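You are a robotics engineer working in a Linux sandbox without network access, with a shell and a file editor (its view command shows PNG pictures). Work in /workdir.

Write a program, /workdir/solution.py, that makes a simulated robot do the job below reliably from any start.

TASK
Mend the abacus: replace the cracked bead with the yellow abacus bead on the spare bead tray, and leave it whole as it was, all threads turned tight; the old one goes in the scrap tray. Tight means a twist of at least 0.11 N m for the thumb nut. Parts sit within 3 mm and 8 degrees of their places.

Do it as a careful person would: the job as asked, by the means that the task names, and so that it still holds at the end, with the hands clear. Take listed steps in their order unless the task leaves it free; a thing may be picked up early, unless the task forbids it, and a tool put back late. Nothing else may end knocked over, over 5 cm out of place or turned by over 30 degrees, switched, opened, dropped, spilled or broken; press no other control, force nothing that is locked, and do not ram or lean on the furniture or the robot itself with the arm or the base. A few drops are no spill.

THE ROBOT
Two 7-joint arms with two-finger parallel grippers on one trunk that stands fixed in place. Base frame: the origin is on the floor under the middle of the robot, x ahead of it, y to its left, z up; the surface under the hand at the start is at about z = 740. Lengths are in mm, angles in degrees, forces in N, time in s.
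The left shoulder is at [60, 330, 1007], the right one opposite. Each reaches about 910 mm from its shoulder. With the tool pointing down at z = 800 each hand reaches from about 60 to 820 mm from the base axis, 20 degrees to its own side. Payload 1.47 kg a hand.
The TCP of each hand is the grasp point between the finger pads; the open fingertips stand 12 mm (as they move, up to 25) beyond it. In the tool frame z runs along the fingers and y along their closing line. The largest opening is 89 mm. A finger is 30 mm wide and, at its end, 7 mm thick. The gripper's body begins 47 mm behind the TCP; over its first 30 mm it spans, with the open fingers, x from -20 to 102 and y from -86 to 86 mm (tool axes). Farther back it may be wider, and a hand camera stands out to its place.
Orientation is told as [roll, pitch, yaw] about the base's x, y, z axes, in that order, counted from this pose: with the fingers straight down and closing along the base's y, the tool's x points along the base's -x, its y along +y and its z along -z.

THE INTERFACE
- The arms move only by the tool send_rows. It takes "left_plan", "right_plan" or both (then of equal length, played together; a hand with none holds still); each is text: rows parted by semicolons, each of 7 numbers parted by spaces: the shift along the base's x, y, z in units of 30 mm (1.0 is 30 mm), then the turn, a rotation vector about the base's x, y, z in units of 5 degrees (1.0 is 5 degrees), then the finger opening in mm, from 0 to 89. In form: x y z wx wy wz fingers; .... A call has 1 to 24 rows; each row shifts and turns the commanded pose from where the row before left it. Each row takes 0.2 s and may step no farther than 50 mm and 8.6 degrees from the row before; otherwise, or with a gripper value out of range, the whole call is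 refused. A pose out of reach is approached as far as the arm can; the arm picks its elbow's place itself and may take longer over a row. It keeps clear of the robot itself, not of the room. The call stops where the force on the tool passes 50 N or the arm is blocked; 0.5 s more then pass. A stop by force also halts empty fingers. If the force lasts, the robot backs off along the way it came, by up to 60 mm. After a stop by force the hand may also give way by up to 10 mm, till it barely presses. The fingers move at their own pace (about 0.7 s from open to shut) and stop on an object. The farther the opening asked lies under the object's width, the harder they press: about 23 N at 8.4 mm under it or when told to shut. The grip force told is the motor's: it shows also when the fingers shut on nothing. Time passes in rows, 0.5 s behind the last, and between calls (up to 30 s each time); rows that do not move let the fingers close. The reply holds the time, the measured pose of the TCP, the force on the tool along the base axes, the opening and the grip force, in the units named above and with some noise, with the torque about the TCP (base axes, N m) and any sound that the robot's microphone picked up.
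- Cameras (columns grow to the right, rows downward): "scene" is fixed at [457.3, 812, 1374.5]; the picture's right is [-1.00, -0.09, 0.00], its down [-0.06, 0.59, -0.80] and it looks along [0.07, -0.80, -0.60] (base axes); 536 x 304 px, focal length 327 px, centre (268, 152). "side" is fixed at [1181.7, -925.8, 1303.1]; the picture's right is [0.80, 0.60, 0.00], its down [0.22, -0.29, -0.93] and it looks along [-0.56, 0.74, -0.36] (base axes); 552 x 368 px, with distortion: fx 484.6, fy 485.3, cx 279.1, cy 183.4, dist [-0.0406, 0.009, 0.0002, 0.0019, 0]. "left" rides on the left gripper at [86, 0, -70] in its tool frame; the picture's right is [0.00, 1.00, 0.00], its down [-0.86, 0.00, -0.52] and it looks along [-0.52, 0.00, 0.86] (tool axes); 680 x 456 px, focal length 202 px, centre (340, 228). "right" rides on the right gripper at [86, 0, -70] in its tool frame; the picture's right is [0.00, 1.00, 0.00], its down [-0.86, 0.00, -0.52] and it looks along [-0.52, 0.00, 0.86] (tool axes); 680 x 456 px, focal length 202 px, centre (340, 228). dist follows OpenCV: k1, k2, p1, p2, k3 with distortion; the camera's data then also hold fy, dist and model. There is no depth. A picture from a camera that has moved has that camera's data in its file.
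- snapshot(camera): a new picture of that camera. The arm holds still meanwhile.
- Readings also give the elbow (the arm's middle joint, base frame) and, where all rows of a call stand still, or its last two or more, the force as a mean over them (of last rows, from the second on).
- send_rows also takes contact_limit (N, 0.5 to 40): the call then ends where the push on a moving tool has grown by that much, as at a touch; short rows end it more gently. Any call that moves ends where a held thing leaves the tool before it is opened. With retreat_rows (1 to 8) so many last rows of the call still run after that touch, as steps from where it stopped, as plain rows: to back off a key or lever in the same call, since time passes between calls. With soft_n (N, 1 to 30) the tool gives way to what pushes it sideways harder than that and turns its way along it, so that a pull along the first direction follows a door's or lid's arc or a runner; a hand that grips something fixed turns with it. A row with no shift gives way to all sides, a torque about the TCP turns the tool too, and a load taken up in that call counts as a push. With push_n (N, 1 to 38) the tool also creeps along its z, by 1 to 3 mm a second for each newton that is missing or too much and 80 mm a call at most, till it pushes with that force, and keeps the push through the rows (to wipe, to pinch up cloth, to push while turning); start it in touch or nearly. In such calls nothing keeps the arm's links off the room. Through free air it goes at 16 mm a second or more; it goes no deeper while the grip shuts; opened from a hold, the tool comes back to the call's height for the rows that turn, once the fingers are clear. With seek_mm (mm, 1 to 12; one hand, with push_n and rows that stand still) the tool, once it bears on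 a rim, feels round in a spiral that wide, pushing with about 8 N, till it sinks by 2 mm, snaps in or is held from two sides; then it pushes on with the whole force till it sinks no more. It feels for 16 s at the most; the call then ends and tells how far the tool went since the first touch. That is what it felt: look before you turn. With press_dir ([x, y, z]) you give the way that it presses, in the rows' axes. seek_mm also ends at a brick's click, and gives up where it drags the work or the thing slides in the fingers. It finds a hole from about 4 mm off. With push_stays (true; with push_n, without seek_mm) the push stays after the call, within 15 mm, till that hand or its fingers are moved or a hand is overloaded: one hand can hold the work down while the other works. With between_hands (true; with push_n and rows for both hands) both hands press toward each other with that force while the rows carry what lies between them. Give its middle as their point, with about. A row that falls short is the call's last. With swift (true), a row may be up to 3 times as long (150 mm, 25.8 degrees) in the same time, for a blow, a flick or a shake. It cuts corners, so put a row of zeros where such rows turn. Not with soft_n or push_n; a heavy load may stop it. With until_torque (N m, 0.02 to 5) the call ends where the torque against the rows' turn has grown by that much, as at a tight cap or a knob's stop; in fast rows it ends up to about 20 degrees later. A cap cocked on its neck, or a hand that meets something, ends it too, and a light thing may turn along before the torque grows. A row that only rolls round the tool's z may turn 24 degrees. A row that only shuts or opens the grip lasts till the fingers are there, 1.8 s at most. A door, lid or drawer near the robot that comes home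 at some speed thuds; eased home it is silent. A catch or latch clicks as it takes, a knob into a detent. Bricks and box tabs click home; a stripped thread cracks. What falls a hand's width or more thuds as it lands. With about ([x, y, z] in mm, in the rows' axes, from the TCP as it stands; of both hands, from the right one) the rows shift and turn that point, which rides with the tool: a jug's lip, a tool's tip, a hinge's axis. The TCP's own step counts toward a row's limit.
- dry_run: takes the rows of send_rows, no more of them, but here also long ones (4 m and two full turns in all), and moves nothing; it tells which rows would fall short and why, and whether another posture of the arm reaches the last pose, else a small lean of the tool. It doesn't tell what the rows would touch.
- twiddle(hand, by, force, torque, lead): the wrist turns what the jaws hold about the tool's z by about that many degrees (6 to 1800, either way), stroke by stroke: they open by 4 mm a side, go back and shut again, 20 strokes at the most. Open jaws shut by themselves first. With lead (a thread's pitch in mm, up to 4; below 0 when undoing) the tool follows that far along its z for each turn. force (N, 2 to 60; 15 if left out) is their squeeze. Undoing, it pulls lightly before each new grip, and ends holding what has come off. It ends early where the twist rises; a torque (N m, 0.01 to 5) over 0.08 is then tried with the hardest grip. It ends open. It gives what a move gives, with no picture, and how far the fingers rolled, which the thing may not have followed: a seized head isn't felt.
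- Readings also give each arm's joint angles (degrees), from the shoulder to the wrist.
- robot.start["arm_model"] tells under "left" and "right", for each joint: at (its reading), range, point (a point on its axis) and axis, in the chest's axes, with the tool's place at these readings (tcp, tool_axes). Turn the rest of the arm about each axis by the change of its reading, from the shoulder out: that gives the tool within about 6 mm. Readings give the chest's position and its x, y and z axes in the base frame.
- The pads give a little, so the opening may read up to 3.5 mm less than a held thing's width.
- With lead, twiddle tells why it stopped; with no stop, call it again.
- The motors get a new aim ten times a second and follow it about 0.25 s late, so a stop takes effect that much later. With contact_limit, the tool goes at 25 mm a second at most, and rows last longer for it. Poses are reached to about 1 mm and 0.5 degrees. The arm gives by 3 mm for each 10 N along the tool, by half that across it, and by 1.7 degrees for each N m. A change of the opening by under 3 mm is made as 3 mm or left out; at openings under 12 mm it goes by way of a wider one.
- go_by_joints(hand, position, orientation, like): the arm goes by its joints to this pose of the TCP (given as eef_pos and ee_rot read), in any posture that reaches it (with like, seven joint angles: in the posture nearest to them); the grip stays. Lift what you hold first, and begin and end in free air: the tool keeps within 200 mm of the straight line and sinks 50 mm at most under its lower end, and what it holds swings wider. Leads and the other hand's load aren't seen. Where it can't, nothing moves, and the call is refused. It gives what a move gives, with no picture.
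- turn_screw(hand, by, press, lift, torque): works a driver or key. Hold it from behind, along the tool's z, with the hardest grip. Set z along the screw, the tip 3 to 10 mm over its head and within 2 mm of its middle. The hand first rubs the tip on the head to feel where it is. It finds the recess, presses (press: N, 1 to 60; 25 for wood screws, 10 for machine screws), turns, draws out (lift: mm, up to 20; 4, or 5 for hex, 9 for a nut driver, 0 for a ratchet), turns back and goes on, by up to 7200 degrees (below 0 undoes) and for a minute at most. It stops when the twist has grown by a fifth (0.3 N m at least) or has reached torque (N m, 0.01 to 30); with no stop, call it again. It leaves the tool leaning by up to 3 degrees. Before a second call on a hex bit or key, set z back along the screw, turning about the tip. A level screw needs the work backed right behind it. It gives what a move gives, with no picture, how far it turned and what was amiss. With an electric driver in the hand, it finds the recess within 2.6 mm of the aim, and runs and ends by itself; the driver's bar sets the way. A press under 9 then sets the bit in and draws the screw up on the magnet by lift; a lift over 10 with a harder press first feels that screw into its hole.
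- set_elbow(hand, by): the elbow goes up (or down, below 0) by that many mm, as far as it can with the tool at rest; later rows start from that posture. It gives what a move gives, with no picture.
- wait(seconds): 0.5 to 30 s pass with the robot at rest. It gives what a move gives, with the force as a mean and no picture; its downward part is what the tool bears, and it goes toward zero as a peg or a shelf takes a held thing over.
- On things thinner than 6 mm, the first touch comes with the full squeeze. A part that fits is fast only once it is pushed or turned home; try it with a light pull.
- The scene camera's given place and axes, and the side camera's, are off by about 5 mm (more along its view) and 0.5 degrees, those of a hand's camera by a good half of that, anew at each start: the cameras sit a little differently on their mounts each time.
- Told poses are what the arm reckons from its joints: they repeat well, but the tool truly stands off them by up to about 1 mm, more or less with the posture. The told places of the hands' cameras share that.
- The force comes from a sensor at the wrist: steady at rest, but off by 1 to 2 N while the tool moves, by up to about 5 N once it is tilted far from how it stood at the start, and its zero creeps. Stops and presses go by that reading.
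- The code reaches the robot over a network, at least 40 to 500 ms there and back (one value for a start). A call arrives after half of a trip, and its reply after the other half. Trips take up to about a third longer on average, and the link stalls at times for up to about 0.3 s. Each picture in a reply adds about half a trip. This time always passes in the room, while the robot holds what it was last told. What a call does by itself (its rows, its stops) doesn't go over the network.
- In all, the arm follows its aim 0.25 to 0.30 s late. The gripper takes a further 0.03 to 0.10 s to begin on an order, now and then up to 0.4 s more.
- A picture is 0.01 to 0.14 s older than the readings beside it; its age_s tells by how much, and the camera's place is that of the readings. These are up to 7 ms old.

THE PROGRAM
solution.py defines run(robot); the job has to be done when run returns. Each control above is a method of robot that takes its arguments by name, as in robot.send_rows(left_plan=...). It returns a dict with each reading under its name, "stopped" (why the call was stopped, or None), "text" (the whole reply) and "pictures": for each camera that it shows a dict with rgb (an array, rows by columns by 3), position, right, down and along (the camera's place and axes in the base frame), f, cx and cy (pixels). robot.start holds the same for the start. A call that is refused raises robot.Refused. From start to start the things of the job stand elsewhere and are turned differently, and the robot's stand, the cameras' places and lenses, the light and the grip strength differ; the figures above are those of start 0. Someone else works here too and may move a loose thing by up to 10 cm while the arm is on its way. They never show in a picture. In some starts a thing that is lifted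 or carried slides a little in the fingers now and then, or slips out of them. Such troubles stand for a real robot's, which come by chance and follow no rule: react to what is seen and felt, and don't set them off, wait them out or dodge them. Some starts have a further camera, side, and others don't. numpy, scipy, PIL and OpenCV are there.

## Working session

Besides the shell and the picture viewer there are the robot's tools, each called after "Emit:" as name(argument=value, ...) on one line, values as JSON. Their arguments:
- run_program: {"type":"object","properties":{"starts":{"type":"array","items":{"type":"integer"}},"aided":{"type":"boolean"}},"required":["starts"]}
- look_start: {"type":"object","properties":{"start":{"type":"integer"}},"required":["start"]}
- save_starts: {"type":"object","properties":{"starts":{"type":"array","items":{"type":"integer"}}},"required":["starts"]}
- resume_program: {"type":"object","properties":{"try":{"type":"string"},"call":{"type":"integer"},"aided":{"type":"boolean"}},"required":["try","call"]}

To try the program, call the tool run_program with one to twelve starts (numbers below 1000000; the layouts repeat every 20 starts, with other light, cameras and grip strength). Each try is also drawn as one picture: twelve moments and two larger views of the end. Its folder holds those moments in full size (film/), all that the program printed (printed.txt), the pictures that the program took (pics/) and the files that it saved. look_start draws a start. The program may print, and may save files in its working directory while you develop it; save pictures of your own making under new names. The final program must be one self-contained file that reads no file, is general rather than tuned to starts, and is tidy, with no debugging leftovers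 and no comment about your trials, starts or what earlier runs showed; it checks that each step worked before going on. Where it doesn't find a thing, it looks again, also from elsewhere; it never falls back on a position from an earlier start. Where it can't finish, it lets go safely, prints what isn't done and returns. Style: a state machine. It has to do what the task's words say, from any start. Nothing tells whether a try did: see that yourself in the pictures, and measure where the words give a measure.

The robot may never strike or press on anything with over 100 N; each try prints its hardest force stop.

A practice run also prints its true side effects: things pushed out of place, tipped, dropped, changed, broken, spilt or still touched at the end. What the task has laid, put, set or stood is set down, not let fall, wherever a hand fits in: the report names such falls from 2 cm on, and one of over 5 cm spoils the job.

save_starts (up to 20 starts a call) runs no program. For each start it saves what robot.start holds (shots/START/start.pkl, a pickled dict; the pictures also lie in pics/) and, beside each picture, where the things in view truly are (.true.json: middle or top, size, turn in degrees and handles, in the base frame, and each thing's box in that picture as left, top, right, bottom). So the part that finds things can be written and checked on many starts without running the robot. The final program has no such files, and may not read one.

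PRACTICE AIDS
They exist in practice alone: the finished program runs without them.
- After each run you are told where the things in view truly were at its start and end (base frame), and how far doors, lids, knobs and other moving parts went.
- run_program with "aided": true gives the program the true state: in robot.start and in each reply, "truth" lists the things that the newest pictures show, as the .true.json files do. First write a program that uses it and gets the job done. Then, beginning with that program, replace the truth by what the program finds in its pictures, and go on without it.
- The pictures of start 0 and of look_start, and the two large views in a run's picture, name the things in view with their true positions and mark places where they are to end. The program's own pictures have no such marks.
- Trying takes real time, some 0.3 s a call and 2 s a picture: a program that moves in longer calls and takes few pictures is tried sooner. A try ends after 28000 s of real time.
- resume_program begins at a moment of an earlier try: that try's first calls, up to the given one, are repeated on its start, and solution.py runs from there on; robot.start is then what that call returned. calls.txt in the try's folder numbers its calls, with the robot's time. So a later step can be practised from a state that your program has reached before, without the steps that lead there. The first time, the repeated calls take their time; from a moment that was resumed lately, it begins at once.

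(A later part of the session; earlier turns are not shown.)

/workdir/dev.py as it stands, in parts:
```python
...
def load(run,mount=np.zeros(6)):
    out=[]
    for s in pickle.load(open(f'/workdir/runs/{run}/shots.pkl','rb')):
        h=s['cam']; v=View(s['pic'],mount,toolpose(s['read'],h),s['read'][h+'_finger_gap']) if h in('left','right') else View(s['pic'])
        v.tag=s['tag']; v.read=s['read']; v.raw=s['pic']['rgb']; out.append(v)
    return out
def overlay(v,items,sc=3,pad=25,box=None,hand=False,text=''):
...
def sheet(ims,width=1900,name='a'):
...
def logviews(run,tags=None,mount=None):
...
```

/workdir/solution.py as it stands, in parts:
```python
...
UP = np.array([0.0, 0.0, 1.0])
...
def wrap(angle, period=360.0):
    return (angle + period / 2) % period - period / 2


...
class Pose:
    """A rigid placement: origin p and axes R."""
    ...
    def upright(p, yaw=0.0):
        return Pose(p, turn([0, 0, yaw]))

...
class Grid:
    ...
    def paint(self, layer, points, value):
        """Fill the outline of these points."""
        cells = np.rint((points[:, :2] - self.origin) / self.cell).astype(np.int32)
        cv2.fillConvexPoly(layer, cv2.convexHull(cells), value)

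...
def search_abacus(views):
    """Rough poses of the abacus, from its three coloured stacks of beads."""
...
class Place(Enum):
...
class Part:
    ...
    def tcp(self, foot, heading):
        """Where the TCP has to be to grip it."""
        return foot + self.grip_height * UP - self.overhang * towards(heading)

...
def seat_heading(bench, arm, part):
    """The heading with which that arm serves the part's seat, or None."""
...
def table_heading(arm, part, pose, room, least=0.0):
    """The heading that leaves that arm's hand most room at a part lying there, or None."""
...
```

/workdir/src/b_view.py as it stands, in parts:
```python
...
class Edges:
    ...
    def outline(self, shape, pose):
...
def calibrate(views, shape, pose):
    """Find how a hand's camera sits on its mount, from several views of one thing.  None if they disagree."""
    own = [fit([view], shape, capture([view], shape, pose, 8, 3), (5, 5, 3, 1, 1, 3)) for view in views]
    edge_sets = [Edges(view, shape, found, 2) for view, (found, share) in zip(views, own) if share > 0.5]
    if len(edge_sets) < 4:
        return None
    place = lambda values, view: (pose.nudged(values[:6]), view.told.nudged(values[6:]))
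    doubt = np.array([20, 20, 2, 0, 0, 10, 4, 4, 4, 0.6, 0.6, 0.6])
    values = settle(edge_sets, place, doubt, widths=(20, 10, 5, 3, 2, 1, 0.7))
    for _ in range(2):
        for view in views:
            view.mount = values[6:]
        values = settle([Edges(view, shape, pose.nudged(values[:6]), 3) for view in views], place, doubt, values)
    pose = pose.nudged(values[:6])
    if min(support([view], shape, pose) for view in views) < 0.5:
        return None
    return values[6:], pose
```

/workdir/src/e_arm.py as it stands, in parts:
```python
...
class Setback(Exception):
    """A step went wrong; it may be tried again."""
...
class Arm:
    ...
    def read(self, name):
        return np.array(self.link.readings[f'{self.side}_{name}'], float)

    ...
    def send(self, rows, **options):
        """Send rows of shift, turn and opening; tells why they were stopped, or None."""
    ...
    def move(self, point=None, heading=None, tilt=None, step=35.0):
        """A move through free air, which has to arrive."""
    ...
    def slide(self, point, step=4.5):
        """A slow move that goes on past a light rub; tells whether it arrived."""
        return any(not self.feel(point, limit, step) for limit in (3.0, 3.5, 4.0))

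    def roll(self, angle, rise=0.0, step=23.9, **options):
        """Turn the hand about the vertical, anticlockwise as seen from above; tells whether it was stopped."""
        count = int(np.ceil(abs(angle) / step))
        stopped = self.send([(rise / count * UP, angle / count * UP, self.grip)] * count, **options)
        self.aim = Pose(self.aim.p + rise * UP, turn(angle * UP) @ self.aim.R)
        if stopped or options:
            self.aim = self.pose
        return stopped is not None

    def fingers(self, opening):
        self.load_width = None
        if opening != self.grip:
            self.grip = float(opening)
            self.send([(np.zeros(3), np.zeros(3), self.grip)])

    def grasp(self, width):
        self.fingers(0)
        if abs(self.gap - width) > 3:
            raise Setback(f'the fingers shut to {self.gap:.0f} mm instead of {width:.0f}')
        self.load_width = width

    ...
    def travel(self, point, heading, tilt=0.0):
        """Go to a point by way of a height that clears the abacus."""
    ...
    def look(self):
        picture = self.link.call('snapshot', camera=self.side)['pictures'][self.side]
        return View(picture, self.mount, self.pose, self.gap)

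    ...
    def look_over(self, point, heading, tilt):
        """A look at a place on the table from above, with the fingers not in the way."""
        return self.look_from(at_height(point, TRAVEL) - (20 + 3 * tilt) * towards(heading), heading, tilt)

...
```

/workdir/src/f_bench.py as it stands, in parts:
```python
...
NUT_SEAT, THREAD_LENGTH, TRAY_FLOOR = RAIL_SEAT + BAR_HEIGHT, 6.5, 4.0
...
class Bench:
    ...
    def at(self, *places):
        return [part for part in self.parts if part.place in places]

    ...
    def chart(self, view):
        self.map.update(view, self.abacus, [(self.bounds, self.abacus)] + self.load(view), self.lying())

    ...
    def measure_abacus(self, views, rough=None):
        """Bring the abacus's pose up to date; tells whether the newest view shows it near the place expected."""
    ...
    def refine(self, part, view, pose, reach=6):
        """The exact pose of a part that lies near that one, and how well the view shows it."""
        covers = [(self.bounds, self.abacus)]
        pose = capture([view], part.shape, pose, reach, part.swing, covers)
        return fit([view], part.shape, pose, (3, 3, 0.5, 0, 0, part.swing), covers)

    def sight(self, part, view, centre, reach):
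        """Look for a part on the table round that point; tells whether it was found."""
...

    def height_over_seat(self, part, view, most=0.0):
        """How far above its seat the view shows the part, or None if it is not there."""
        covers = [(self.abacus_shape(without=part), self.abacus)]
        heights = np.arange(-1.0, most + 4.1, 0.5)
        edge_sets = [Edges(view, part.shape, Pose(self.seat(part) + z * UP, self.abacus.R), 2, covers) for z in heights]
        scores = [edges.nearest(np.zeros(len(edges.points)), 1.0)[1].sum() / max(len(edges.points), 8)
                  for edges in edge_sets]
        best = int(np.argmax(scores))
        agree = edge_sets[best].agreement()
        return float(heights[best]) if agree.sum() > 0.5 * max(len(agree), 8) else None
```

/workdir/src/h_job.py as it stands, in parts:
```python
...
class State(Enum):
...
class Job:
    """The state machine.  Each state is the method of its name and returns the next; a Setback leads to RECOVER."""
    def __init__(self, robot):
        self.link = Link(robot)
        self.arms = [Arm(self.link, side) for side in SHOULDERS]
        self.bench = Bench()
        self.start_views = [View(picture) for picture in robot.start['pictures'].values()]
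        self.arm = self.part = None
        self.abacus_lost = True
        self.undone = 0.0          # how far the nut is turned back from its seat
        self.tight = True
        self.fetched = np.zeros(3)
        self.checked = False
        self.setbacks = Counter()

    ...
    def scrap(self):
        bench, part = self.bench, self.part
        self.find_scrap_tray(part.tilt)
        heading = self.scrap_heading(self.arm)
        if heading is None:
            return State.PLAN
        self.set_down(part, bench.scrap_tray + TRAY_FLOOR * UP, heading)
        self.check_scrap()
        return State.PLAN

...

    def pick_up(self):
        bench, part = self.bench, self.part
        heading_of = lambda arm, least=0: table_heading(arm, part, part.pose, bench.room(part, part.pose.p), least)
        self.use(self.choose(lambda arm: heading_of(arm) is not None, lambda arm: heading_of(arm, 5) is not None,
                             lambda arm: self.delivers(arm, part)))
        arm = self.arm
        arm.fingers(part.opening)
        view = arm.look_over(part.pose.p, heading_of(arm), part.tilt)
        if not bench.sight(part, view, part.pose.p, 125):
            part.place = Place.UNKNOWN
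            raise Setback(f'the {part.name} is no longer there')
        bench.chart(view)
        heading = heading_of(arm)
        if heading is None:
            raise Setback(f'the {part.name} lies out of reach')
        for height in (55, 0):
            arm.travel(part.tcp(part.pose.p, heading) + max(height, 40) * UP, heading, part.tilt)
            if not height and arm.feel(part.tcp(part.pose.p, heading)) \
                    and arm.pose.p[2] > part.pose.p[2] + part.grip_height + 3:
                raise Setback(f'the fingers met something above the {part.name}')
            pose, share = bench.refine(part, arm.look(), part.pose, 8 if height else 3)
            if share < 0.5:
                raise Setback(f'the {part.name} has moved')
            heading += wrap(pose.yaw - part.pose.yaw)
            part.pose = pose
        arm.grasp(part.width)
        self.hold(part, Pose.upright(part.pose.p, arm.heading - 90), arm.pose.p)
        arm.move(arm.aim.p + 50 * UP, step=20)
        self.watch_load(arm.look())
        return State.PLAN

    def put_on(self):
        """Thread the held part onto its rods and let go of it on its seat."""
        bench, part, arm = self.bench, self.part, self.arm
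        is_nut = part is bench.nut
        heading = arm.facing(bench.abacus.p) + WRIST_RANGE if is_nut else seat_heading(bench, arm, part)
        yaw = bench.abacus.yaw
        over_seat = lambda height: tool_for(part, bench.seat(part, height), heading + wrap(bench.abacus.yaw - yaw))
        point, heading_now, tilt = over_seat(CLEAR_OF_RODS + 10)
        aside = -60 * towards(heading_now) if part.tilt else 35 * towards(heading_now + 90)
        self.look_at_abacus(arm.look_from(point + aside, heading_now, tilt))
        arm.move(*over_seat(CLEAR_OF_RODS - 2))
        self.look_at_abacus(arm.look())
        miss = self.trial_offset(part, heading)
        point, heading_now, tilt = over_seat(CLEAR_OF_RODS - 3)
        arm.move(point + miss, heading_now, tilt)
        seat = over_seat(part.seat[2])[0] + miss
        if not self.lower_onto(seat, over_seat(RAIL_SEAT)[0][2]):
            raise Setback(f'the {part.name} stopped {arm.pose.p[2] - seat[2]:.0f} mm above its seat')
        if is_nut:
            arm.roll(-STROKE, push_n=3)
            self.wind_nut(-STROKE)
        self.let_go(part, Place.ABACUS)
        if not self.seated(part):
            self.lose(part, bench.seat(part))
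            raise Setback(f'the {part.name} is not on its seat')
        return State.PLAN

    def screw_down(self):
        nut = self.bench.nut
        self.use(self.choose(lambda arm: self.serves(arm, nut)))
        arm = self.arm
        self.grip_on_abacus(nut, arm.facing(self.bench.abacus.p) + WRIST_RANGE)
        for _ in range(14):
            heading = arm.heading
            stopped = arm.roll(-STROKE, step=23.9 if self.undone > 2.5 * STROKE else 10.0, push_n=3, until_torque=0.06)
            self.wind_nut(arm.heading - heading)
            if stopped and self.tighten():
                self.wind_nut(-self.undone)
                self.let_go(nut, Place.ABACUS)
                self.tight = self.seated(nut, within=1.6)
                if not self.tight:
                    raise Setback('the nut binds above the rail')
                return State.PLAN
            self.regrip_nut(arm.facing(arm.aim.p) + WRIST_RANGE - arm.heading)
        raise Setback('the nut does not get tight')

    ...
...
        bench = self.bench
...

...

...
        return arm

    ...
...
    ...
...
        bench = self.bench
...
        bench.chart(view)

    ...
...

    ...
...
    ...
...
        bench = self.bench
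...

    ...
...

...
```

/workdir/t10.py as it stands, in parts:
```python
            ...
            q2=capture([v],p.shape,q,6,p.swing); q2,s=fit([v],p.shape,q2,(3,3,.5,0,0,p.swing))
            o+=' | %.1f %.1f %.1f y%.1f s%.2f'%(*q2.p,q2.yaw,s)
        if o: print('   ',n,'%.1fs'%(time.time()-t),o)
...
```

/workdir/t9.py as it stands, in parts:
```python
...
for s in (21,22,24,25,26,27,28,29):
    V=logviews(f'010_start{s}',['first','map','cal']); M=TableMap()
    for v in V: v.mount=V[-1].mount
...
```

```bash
        print('The abacus is mended: the spare bead is on, the nut is tight and the cracked bead is in the scrap tray.')
        return State.DONE

    def recover(self):
        """Get the hand out of whatever it was doing."""
        arm = self.arm
        if not self.bench.held and arm.grip == 0:
            arm.fingers(self.part.seat_opening if self.part else 45)
        arm.aim = arm.pose
        top = TABLE + CLEAR_OF_RODS + 32
        if arm.aim.p[2] < top - 3 and not arm.slide(arm.within_reach(at_height(arm.aim.p, top), arm.heading, arm.tilt)):
            if self.bench.held and apart(arm.aim.p, self.bench.seat(self.bench.held)) < 25:
                self.let_go(self.bench.held, Place.ABACUS)
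            raise Setback('the hand does not come free')
        arm.rise()
        return State.PLAN

    def give_up(self):
        bench = self.bench
        for step in (self.recover, self.set_load_down, self.recover):
            try:
                step()
            except Setback as setback:
                print(f'while letting go: {setback}')
        wanted = {part: Place.SCRAP_TRAY if part is bench.cracked else Place.ABACUS for part in bench.parts}
        left = [f'the {part.name} is not in its place' for part in bench.parts if part.place is not wanted[part]]
        print('Not done:', '; '.join(left + ['the nut is not tight'] * (not self.tight)) or 'the last check')
        return State.DONE

    # ------------------------------------------------------------ which arm

    def serves(self, arm, part):
        return seat_heading(self.bench, arm, part) is not None

    def serves_all(self, arm):
        return all(self.serves(arm, part) for part in self.bench.upper_parts)

    def scrap_heading(self, arm):
        bench = self.bench
        room = bench.room(bench.cracked, bench.scrap_tray)
        return table_heading(arm, bench.cracked, Pose(bench.scrap_tray), room, least=12)

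    def delivers(self, arm, part):
        return self.scrap_heading(arm) is not None if part is self.bench.cracked else self.serves(arm, part)

    def choose(self, *needs):
        """The arm that meets the needs, the first of which is a must; the one at work if both do."""
        arm = min(self.arms, key=lambda arm: [not need(arm) for need in needs] + [arm is not self.arm])
        if not needs[0](arm):
            raise Setback('neither arm reaches there')
        return arm

    def take_over(self, arm):
        """Make that arm the one at work, with the other out of its way."""
        if arm is not self.arm:
            next(other for other in self.arms if other is not arm).rest()
            self.arm = arm
            if self.bench.abacus is not None:
                arm.square_up(self.bench.abacus.p)

    def use(self, arm):
        """Put that arm to work; the first time, its camera is calibrated and it looks round.  Tells if it was ready."""
        self.take_over(arm)
        ready = arm.calibrated
        if not ready:
            self.calibrate_camera()
            self.look_around()
        return ready

    # ------------------------------------------------------------ looking

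    def calibrate_camera(self):
        arm, bench = self.arm, self.bench
        place, facing = bench.abacus.p, arm.facing(bench.abacus.p)
        views = [arm.look_from(at_height(place, 1040), facing, 15)]
        self.abacus_lost = not bench.measure_abacus(views, bench.abacus)
        if self.abacus_lost:
            raise Setback('the abacus has moved')
        views += [arm.look_from(at_height(place, z), facing + swing, tilt)
                  for swing, z, tilt in ((-125, 1000, 0), (-45, 985, 35), (45, 985, 0), (125, 1000, 0))]
        found = calibrate(views, bench.abacus_shape(), bench.abacus)
        if found is None:
            raise Setback('the views of the abacus do not agree')
        (arm.mount, bench.abacus), arm.calibrated = found, True
        for view in views:
            self.take_in(view)

    def look_around(self):
        self.arm.fingers(50)
        for view in self.arm.look_around():
            self.take_in(view)

    def take_in(self, view):
        bench = self.bench
        if bench.spare.pose is None:
            bench.sight(bench.spare, view, view.camera.p, 1.1 * (view.camera.p[2] - TABLE))
        bench.sight_scrap_tray(view)
        bench.chart(view)

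    def wide_views(self):
        """Sets of views to search the abacus in."""
        scene = lambda: View(self.link.call('snapshot', camera='scene')['pictures']['scene'])
        if self.start_views:
            yield self.start_views
        yield [scene(), self.arm.look()]
        for view in self.arm.look_around():
            yield [scene(), view]

    def views_of(self, point):
        """Views of a place from several sides, then of the whole table."""
        for swing in (0, -80, 80):
            yield self.arm.look_over(point, self.arm.facing(point) + swing, 20)
        for arm in [self.arm] if self.bench.held else sorted(self.arms, key=lambda arm: arm is not self.arm):
            self.use(arm)
            yield from arm.look_around()

    def watch_load(self, view):
        if self.bench.held and not self.bench.measure_held(view):
            raise Setback(f'the {self.bench.held.name} does not lie right in the fingers')

    def watch(self, view):
        self.watch_load(view)
        self.bench.chart(view)

    def look_at_abacus(self, view):
        self.watch_load(view)
        self.abacus_lost = not self.bench.measure_abacus([view])
        if self.abacus_lost:
            raise Setback('the abacus has moved')
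        return view

    def seated(self, part, within=3.0):
        """Whether the part is seen on its seat, from here or from another side."""
        arm, bench = self.arm, self.bench
        play = THREAD_LENGTH if part is bench.nut and self.undone else 0.0
        foot, heading, tilt = bench.seat(part), arm.heading, arm.tilt
        for swing, lean in ((heading - arm.facing(foot), tilt), (0, 30), (-50, 30), (50, 30)):
            heading = arm.facing(foot) + swing
            view = self.look_at_abacus(arm.look_from(at_height(foot, TRAVEL) - 2 * lean * towards(heading), heading, lean))
            height = bench.height_over_seat(part, view, play)
            if height is not None and height <= within + play:
                return True
        return False

    def find_scrap_tray(self, tilt):
        bench, arm = self.bench, self.arm
        heading = self.scrap_heading(arm)
        for view in self.views_of(bench.scrap_tray):
            self.watch_load(view)
            if bench.sight_scrap_tray(view):
                bench.chart(view)
                return view
        raise Setback('the scrap tray is not to be seen')

    def check_scrap(self):
        bench, part = self.bench, self.bench.cracked
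        view = self.find_scrap_tray(20)
        if not bench.sight(part, view, bench.scrap_tray, 125):
            part.place = Place.UNKNOWN
            raise Setback('the cracked bead is not to be seen in the scrap tray')
        if apart(part.pose.p, bench.scrap_tray) > 55:
            raise Setback('the cracked bead lies beside the scrap tray')
        part.place = Place.SCRAP_TRAY

    # ------------------------------------------------------------ handling

    def keep_spots(self):
        """Share the free table out among the parts before any comes off, the long ones first."""
        bench = self.bench
        for part in sorted(bench.upper_parts, key=lambda part: not isinstance(part, Bar)):
            if part.spot is None and part.place is Place.ABACUS:
                part.spot = free_spot(bench, [self.arm], part, bench.room(part))

    def grip_on_abacus(self, part, heading):
        arm, bench = self.arm, self.bench
        arm.fingers(part.seat_opening)
        yaw = bench.abacus.yaw
        grip = lambda height: (part.tcp(bench.seat(part, height), heading), heading + wrap(bench.abacus.yaw - yaw), part.tilt)
        above = max(CLEAR_OF_RODS, part.seat[2] + 25)
        self.look_at_abacus(arm.look_from(grip(above + 20)[0] - 2 * part.tilt * towards(heading), heading, part.tilt))
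        near = min(above, part.seat[2] + 45)
        arm.move(arm.within_reach(*grip(above)), *grip(above)[1:])
        if near < above and arm.feel(grip(near)[0]):
            raise Setback(f'the hand met something above the {part.name}')
        self.look_at_abacus(arm.look())
        arm.move(arm.within_reach(*grip(near - 2)), *grip(near)[1:])
        if not arm.slide(grip(None)[0]) and arm.pose.p[2] > grip(None)[0][2] + 2:
            raise Setback(f'the fingers met something above the {part.name}')
        arm.grasp(part.width)

    def hold(self, part, pose, tcp):
        """Note the part as held; it stood at pose when the TCP was at that point."""
        part.in_hand, part.place = Pose(tcp, self.arm.pose.R).inverse() * pose, Place.HAND
        part.in_hand.p[1] = 0.0

    def lose(self, part, point=None):
        pose = self.arm.pose * part.in_hand
        part.pose, part.place = Pose.upright(at_height(pose.p if point is None else point, TABLE), pose.yaw), Place.UNKNOWN

    def lift_off(self, part, pose, tcp):
        self.hold(part, pose, tcp)
        if not self.arm.slide(at_height(self.arm.aim.p, tcp[2] + CLEAR_OF_RODS - part.seat[2])):
            raise Setback(f'the {part.name} sticks on its rods')
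        self.look_at_abacus(self.arm.look())

    def let_go(self, part, place):
        arm = self.arm
        pose = arm.pose * part.in_hand
        part.pose, part.place = Pose.upright(pose.p, pose.yaw), place
        arm.fingers(part.seat_opening if place is Place.ABACUS else part.opening)
        if not arm.slide(arm.aim.p + 22 * UP):
            raise Setback(f'the fingers do not come free of the {part.name}')
        arm.rise(TABLE + CLEAR_OF_RODS + 30)

    def set_down(self, part, foot, heading):
        arm = self.arm
        point, heading, tilt = tool_for(part, foot, heading)
        arm.travel(point + 45 * UP, heading, tilt)
        self.watch_load(arm.look())
        if not arm.slide(point + 7 * UP):
            raise Setback(f'something is in the way of the {part.name}')
        if not arm.feel(point - 7 * UP, step=2.0):
            raise Setback(f'the {part.name} did not touch down')
        self.let_go(part, Place.TABLE)

    def set_load_down(self):
        self.part = self.bench.held
        if self.part:
            self.park()

    def trial_offset(self, part, heading):
        """After a miss, the next try is made a little to one side."""
        along, across = [(0, 0), (0, 0), (2, 0), (-2, 0), (0, 2)][self.setbacks[State.PUT_ON, part] % 5]
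        return along * towards(heading) + across * towards(heading + 90)

    def lower_onto(self, seat, entered):
        """Lower the held part, slowly past the tips of the rods; tells whether it came to rest at the seat."""
        arm = self.arm
        for height, step in ((max(entered, seat[2] + 4), 2.0), (seat[2] + 4, 4.5)):
            if height < arm.aim.p[2] - 1.5 and not arm.slide(at_height(seat, height), step):
                return arm.pose.p[2] < seat[2] + 5
        return arm.feel(seat - 6 * UP, step=1.5)

    def wind_nut(self, angle):
        self.undone = max(self.undone + angle, 0.0)
        self.bench.nut.seat[2] = NUT_SEAT + min(self.undone / 360, THREAD_LENGTH)

    def regrip_nut(self, angle):
        """Open, turn the empty hand, and grip the nut again at its present height."""
        arm, nut = self.arm, self.bench.nut
        arm.fingers(nut.width + 11)
        if arm.roll(angle, rise=self.bench.seat(nut)[2] + nut.grip_height + 1 - arm.pose.p[2]):
            raise Setback('the open fingers met something at the nut')
        zero = arm.read('wrist_torque')[2]
        arm.grasp(nut.width)
        return zero

    def tighten(self):
        """Turn the seated nut on in small steps; tells whether the twist reached and held its mark."""
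        arm = self.arm
        zero = self.regrip_nut(30 * round((arm.facing(arm.aim.p) + 30 - arm.heading) / 30) or 30)
        twist = lambda: arm.read('wrist_torque')[2] - zero
        for _ in range(16):
            arm.roll(-2.0, push_n=5)
            if twist() > TIGHT_TWIST:
                self.link.call('wait', seconds=0.5)
                if twist() > TIGHT_TWIST - 0.03:
                    return True
        return False

    def carry_abacus(self, shift):
        """Lift the whole abacus a little by its nut and set it down shifted."""
        bench, handle = self.bench, LowBead('thumb nut', nut_shape(), 'black', 0, NUT_SEAT + 12)
        handle.width, handle.seat_opening = Nut.width, Nut.opening
        places = [bench.seat(handle, CLEAR_OF_RODS + 30) + offset for offset in (0, shift)]
        self.use(self.choose(lambda arm: all(arm.reaches(place, arm.facing(place), handle.tilt) for place in places)))
        arm = self.arm
        self.grip_on_abacus(handle, arm.facing(bench.abacus.p))
        start, before = arm.aim.p, bench.abacus
        try:
            arm.move(start + 8 * UP, step=3)
            if arm.feel(start + shift + 8 * UP, limit=4):
                raise Setback('the abacus met something')
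            arm.feel(start + shift - 1.5 * UP, limit=6, step=1.5)
        finally:
            bench.abacus = before.shifted(at_height(arm.pose.p - start, 0))
            self.fetched = self.fetched + bench.abacus.p - before.p
        arm.fingers(handle.seat_opening)
        arm.slide(arm.aim.p + 25 * UP)
        self.look_at_abacus(arm.look())


def run(robot):
    Job(robot).run()
E
cat > src/z_dev.py <<'E'


# ---- development hooks
import pickle as _pk, time as _tm, traceback as _tb, builtins as _bi
LOG = []; TAG = ['']; NOTES = []; MOUNTS = {}; JOB = []; T0 = _tm.time()
_call = Link.call
def _logged(self, control, **arguments):
    t = _tm.time()
    reply = _call(self, control, **arguments)
    pics = {c: {k: v for k, v in p.items() if k != 'rgb'} for c, p in reply.get('pictures', {}).items()}
    bench = None
    if control == 'snapshot' and JOB:
        b = JOB[0].bench; P = lambda p: None if p is None else (p.p.copy(), p.R.copy())
        bench = dict(abacus=P(b.abacus), tray=b.scrap_tray, parts=[(p.place.name, P(p.pose), P(p.in_hand), p.seat.copy(), P(p.spot)) for p in b.parts])
    LOG.append(dict(control=control, args=arguments, reply={k: v for k, v in reply.items() if k != 'pictures' and not k.startswith(('left_', 'right_', 'chest'))}, pics=pics, tag=TAG[0], wall=_tm.time() - t, bench=bench,
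                    read={k: v for k, v in self.readings.items() if k.startswith(('left_', 'right_', 'clock'))}, mounts=dict(MOUNTS)))
    if len(LOG) % 100 == 0: _save()
    return reply
Link.call = _logged
_look = Arm.look
def _looked(self):
    MOUNTS[self.side] = self.mount
    return _look(self)
Arm.look = _looked
def _save():
    _pk.dump(LOG, open('log.pkl', 'wb')); open('notes.txt', 'w').write('\n'.join(NOTES) + '\n')
def note(*a): NOTES.append('[%d %.0fs] ' % (len(LOG), LOG[-1]['read']['clock'] if LOG else 0) + ' '.join(map(str, a)))
def print(*a): note('PRINT', *a); _bi.print('[%d]' % len(LOG), TAG[0], *[str(x)[:160] for x in a])
np.set_printoptions(precision=1, suppress=True, linewidth=200)
def _wrap_state(name):
    f = getattr(Job, name)
    def g(self):
        TAG[0] = name + ':' + (self.part.name if self.part else ''); note('==', TAG[0], self.arm and self.arm.side, 'wall %.0f' % (_tm.time() - T0))
        return f(self)
    setattr(Job, name, g)
for _s in State:
    if _s.name not in ('DONE', 'PLAN'): _wrap_state(_s.name.lower())
_fit = fit; LAST = [0]
def fit(*a, **k):
    r = _fit(*a, **k); LAST[0] = r[1]; return r
def _wrap(cls, name, show):
    f = getattr(cls, name)
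    def g(self, *a, **k):
        r = f(self, *a, **k); note('  ', name, show(self, a, r)); return r
    setattr(cls, name, g)
_wrap(Bench, 'measure_abacus', lambda b, a, r: '%s %s %.1f s%.2f' % (r, b.abacus.p, b.abacus.yaw, LAST[0]) if b.abacus else r)
_wrap(Bench, 'measure_held', lambda b, a, r: '%s %s %s s%.2f' % (r, b.held.in_hand.p, Rotation.from_matrix(b.held.in_hand.R.T @ tool_axes(90, b.held.tilt).T).as_rotvec(degrees=True), LAST[0]))
_wrap(Bench, 'refine', lambda b, a, r: '%s %s %.1f s%.2f' % (a[0].name, r[0].p, r[0].yaw, r[1]))
_wrap(Bench, 'sight_scrap_tray', lambda b, a, r: b.scrap_tray if r else r)
_wrap(Bench, 'height_over_seat', lambda b, a, r: (a[0].name, r))
_wrap(Job, 'calibrate_camera', lambda j, a, r: (j.arm.side, j.arm.mount.round(2).tolist(), j.bench.abacus.p))
_wrap(Job, 'lower_onto', lambda j, a, r: '%s off %s F%s' % (r, j.arm.pose.p - a[0], j.arm.read('contact_force')))
_wrap(Arm, 'feel', lambda m, a, r: '%s to %s at %s F%s' % (r, np.asarray(a[0]), m.pose.p, m.read('contact_force')))
_wrap(Arm, 'roll', lambda m, a, r: '%.0f %s at %s hd %.0f F%s Tz %.2f' % (a[0], r, m.pose.p, m.heading, m.read('contact_force'), m.read('wrist_torque')[2]))
def run(robot):
    JOB.append(Job(robot))
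    try: JOB[0].run()
    except Exception: _bi.print(_tb.format_exc()[-900:])
    _bi.print('calls', len(LOG), 'clock', LOG[-1]['read']['clock'], 'wall %.0f' % (_tm.time() - T0)); _save()
E
echo > x0.py; sh mk.sh x0.py; python3 -c "import solution" && wc -l src/*
```

```text
  183 src/a_geom.py
  273 src/b_view.py
  187 src/c_find.py
   74 src/d_parts.py
  217 src/e_arm.py
  125 src/f_bench.py
   72 src/g_plan.py
  567 src/h_job.py
   59 src/z_dev.py
 1757 total
```

```bash
cd /workdir && cat > ed.py <<'E'
def sub(f,*pairs):
    s=open('/workdir/src/'+f).read()
    for a,b in zip(pairs[::2],pairs[1::2]):
        assert s.count(a)==1,(s.count(a),a)
        s=s.replace(a,b)
    open('/workdir/src/'+f,'w').write(s)
def between(f,a,b,new):
    s=open('/workdir/src/'+f).read(); i=s.index(a); j=s.index(b,i+1) if b else len(s)
    open('/workdir/src/'+f,'w').write(s[:i]+new+s[j:])
E
python3 - <<'E'
from ed import *
sub('h_job.py','''        bench = self.bench
        for self.part in bench.at(Place.ABACUS):
            pass
        self.part = bench.cracked
        self.find_scrap_tray(20)
''','''        self.part = self.bench.cracked
''','''        play = THREAD_LENGTH if part is bench.nut and self.undone else 0.0
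''','','''view, play)
            if height is not None and height <= within + play:''','''view)
            if height is not None and height <= within:''',
'''    def find_scrap_tray(self, tilt):
        bench, arm = self.bench, self.arm
        heading = self.scrap_heading(arm)
''','''    def find_scrap_tray(self):
        bench = self.bench
''','self.find_scrap_tray(part.tilt)','self.find_scrap_tray()','self.find_scrap_tray(20)','self.find_scrap_tray()',
"else 10.0, push_n","else 12.5, push_n",'''        self.checked = False
''','')
between('h_job.py','    def pick_up(self):','    def put_on(self):','''    def pick_up(self):
        bench, part = self.bench, self.part

        def heading_of(arm, least=0):
            room = bench.room(part, tray=part.pose.p if part is bench.spare else None)
            return table_heading(arm, part, part.pose, room, least)

        self.use(self.choose(lambda arm: heading_of(arm) is not None, lambda arm: heading_of(arm, 5) is not None,
                             lambda arm: self.delivers(arm, part)))
        arm = self.arm
        arm.fingers(part.opening)
        view = arm.look_over(part.pose.p, heading_of(arm), part.tilt)
        if not bench.sight(part, view, part.pose.p, 125):
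            part.place = Place.UNKNOWN
            raise Setback(f'the {part.name} is no longer there')
        bench.chart(view)
        heading = heading_of(arm)
        if heading is None:
            raise Setback(f'the {part.name} lies out of reach')
        yaw = part.pose.yaw
        grip = lambda up: (part.tcp(part.pose.p, heading) + up * UP, heading + wrap(part.pose.yaw - yaw), part.tilt)
        arm.travel(*grip(55))
        self.look_at_lying(part, 8)
        arm.move(*grip(40))
        if not arm.slide(grip(0)[0]) and arm.pose.p[2] > grip(3)[0][2]:
            raise Setback(f'the fingers met something above the {part.name}')
        self.look_at_lying(part, 3)
        arm.grasp(part.width)
        self.hold(part, Pose.upright(part.pose.p, arm.heading - 90), arm.pose.p)
        arm.move(arm.aim.p + 50 * UP, step=20)
        self.watch_load(arm.look())
        return State.PLAN

''')
sub('h_job.py','''    def seated(self''','''    def look_at_lying(self, part, reach):
        pose, share = self.bench.refine(part, self.arm.look(), part.pose, reach)
        if share < 0.5:
            raise Setback(f'the {part.name} has moved')
        part.pose = pose

    def seated(self''')
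sub('f_bench.py','view, most=0.0)','view)','np.arange(-1.0, most + 4.1, 0.5)','np.arange(-3.0, 5.1, 0.5)')
sub('e_arm.py','''        stopped = self.send([(rise / count * UP, angle / count * UP, self.grip)] * count, **options)
''','''        rows = [(rise / count * UP, angle / count * UP, self.grip)] * count
        if abs(rise) > 1:
            rows = [(rise * UP, 0 * UP, self.grip)] + [(0 * UP, *row[1:]) for row in rows]
        stopped = self.send(rows, **options)
''')
sub('b_view.py','[20, 20, 2, 0, 0, 10,','[20, 20, 1, 0, 0, 10,')
E
sh mk.sh x0.py; python3 -m pyflakes solution.py 2>/dev/null | head; cat > t12.py <<'E'
from dev import *
class R: pass
ims=[]
for s in (21,22,24,25,26,27,28,29):
    V=logviews(f'010_start{s}',['first','map','cal']); r=R(); r.start=dict(V[0].read,pictures={}); J=Job(r); b=J.bench
    for v in V: v.mount=V[-1].mount
    ok=b.measure_abacus(V[:1],search_abacus(V)[0]); t=time.time()
    for v in V: J.take_in(v)
    t1=time.time(); J.arm=J.choose(J.serves_all); J.keep_spots()
    print(s,ok,b.scrap_tray,b.spare.pose.p,J.arm.side,'%.1f %.1f'%(t1-t,time.time()-t1),[(seat_heading(b,a,b.cracked) is not None,J.scrap_heading(a)) for a in J.arms],table_heading(J.arms[0],b.spare,b.spare.pose,b.room(b.spare,b.spare.pose.p)))
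    Rm=b.room(); im=np.dstack([255-b.map.height*3]*3).astype('u1'); im[Rm.to_edge==0]=(60,60,120); im[Rm.to_things[198]==0]=(255,0,0)
    for p in b.upper_parts: b.map.grid.paint(im,p.outline(p.spot),(0,150,0))
    ims.append(cv2.resize(np.ascontiguousarray(im.swapaxes(0,1)[::-1,::-1][30:200]),None,fx=1.1,fy=1.1))
sheet(ims,2000)
E
python3 t12.py
```

```text
21 True [ 621.24 -248.58  740.  ] [646.27 393.06 743.98] left 1.7 0.2 [(True, np.float64(-45.0)), (True, np.float64(15.00000000000001))] 7.993605777301127e-15
22 True [ 610.73 -353.98  740.  ] [617.88 204.31 743.98] left 2.1 0.3 [(True, None), (True, np.float64(1.2878587085651816e-14))] -3.552713678800501e-15
24 True [ 456.69 -215.1   740.  ] [490.51 375.18 743.98] left 1.9 0.4 [(True, np.float64(-59.99999999999999)), (True, np.float64(0.0))] -1.2434497875801753e-14
25 True [ 649.26 -183.23  740.  ] [691.87 387.94 743.98] left 2.0 0.3 [(True, np.float64(-30.0)), (True, np.float64(-29.999999999999993))] -1.1546319456101628e-14
26 True [ 622.21 -125.84  740.  ] [625.35 432.7  743.99] left 1.9 0.3 [(True, np.float64(-45.0)), (False, np.float64(15.0))] 14.999999999999996
27 True [ 571.08 -307.34  740.  ] [584.68 299.73 743.99] left 2.1 0.3 [(True, np.float64(-30.000000000000007)), (True, np.float64(7.105427357601002e-15))] -1.2434497875801753e-14
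28 True [ 524.68 -211.14  740.  ] [574.78 382.94 744.02] left 2.5 0.5 [(True, np.float64(-29.999999999999986)), (True, np.float64(15.000000000000002))] -8.881784197001252e-16
29 True [ 468.6  -141.24  740.  ] [523.26 421.63 743.98] left 2.4 0.4 [(True, np.float64(-45.00000000000001)), (True, np.float64(-29.999999999999996))] -15.00000000000001
```

View /workdir/v/a.png

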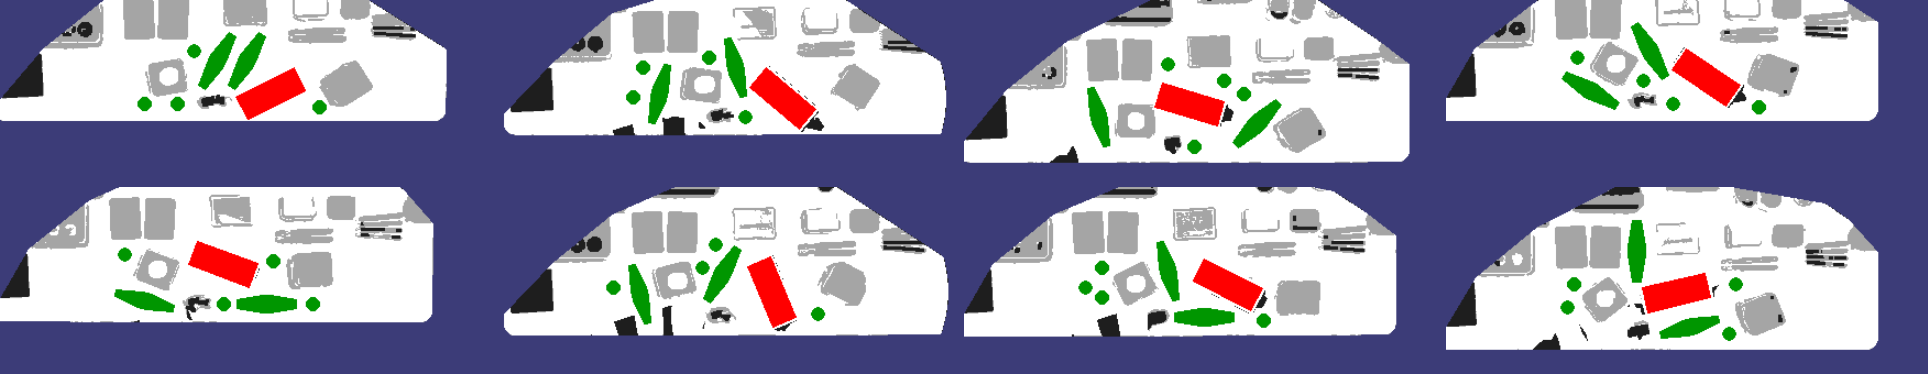

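```bash
cd /workdir && python3 -c "
from dev import *
V=logviews('010_start27',['first','map','cal']); W=load('008_start10')
ims=[overlay(v,[],1,box=(0,200,680,456),hand=True,text=str(v.gap)) for v in (V[0],V[-1],W[16])]
sheet(ims,2050)"
```

```text
(no output)
```

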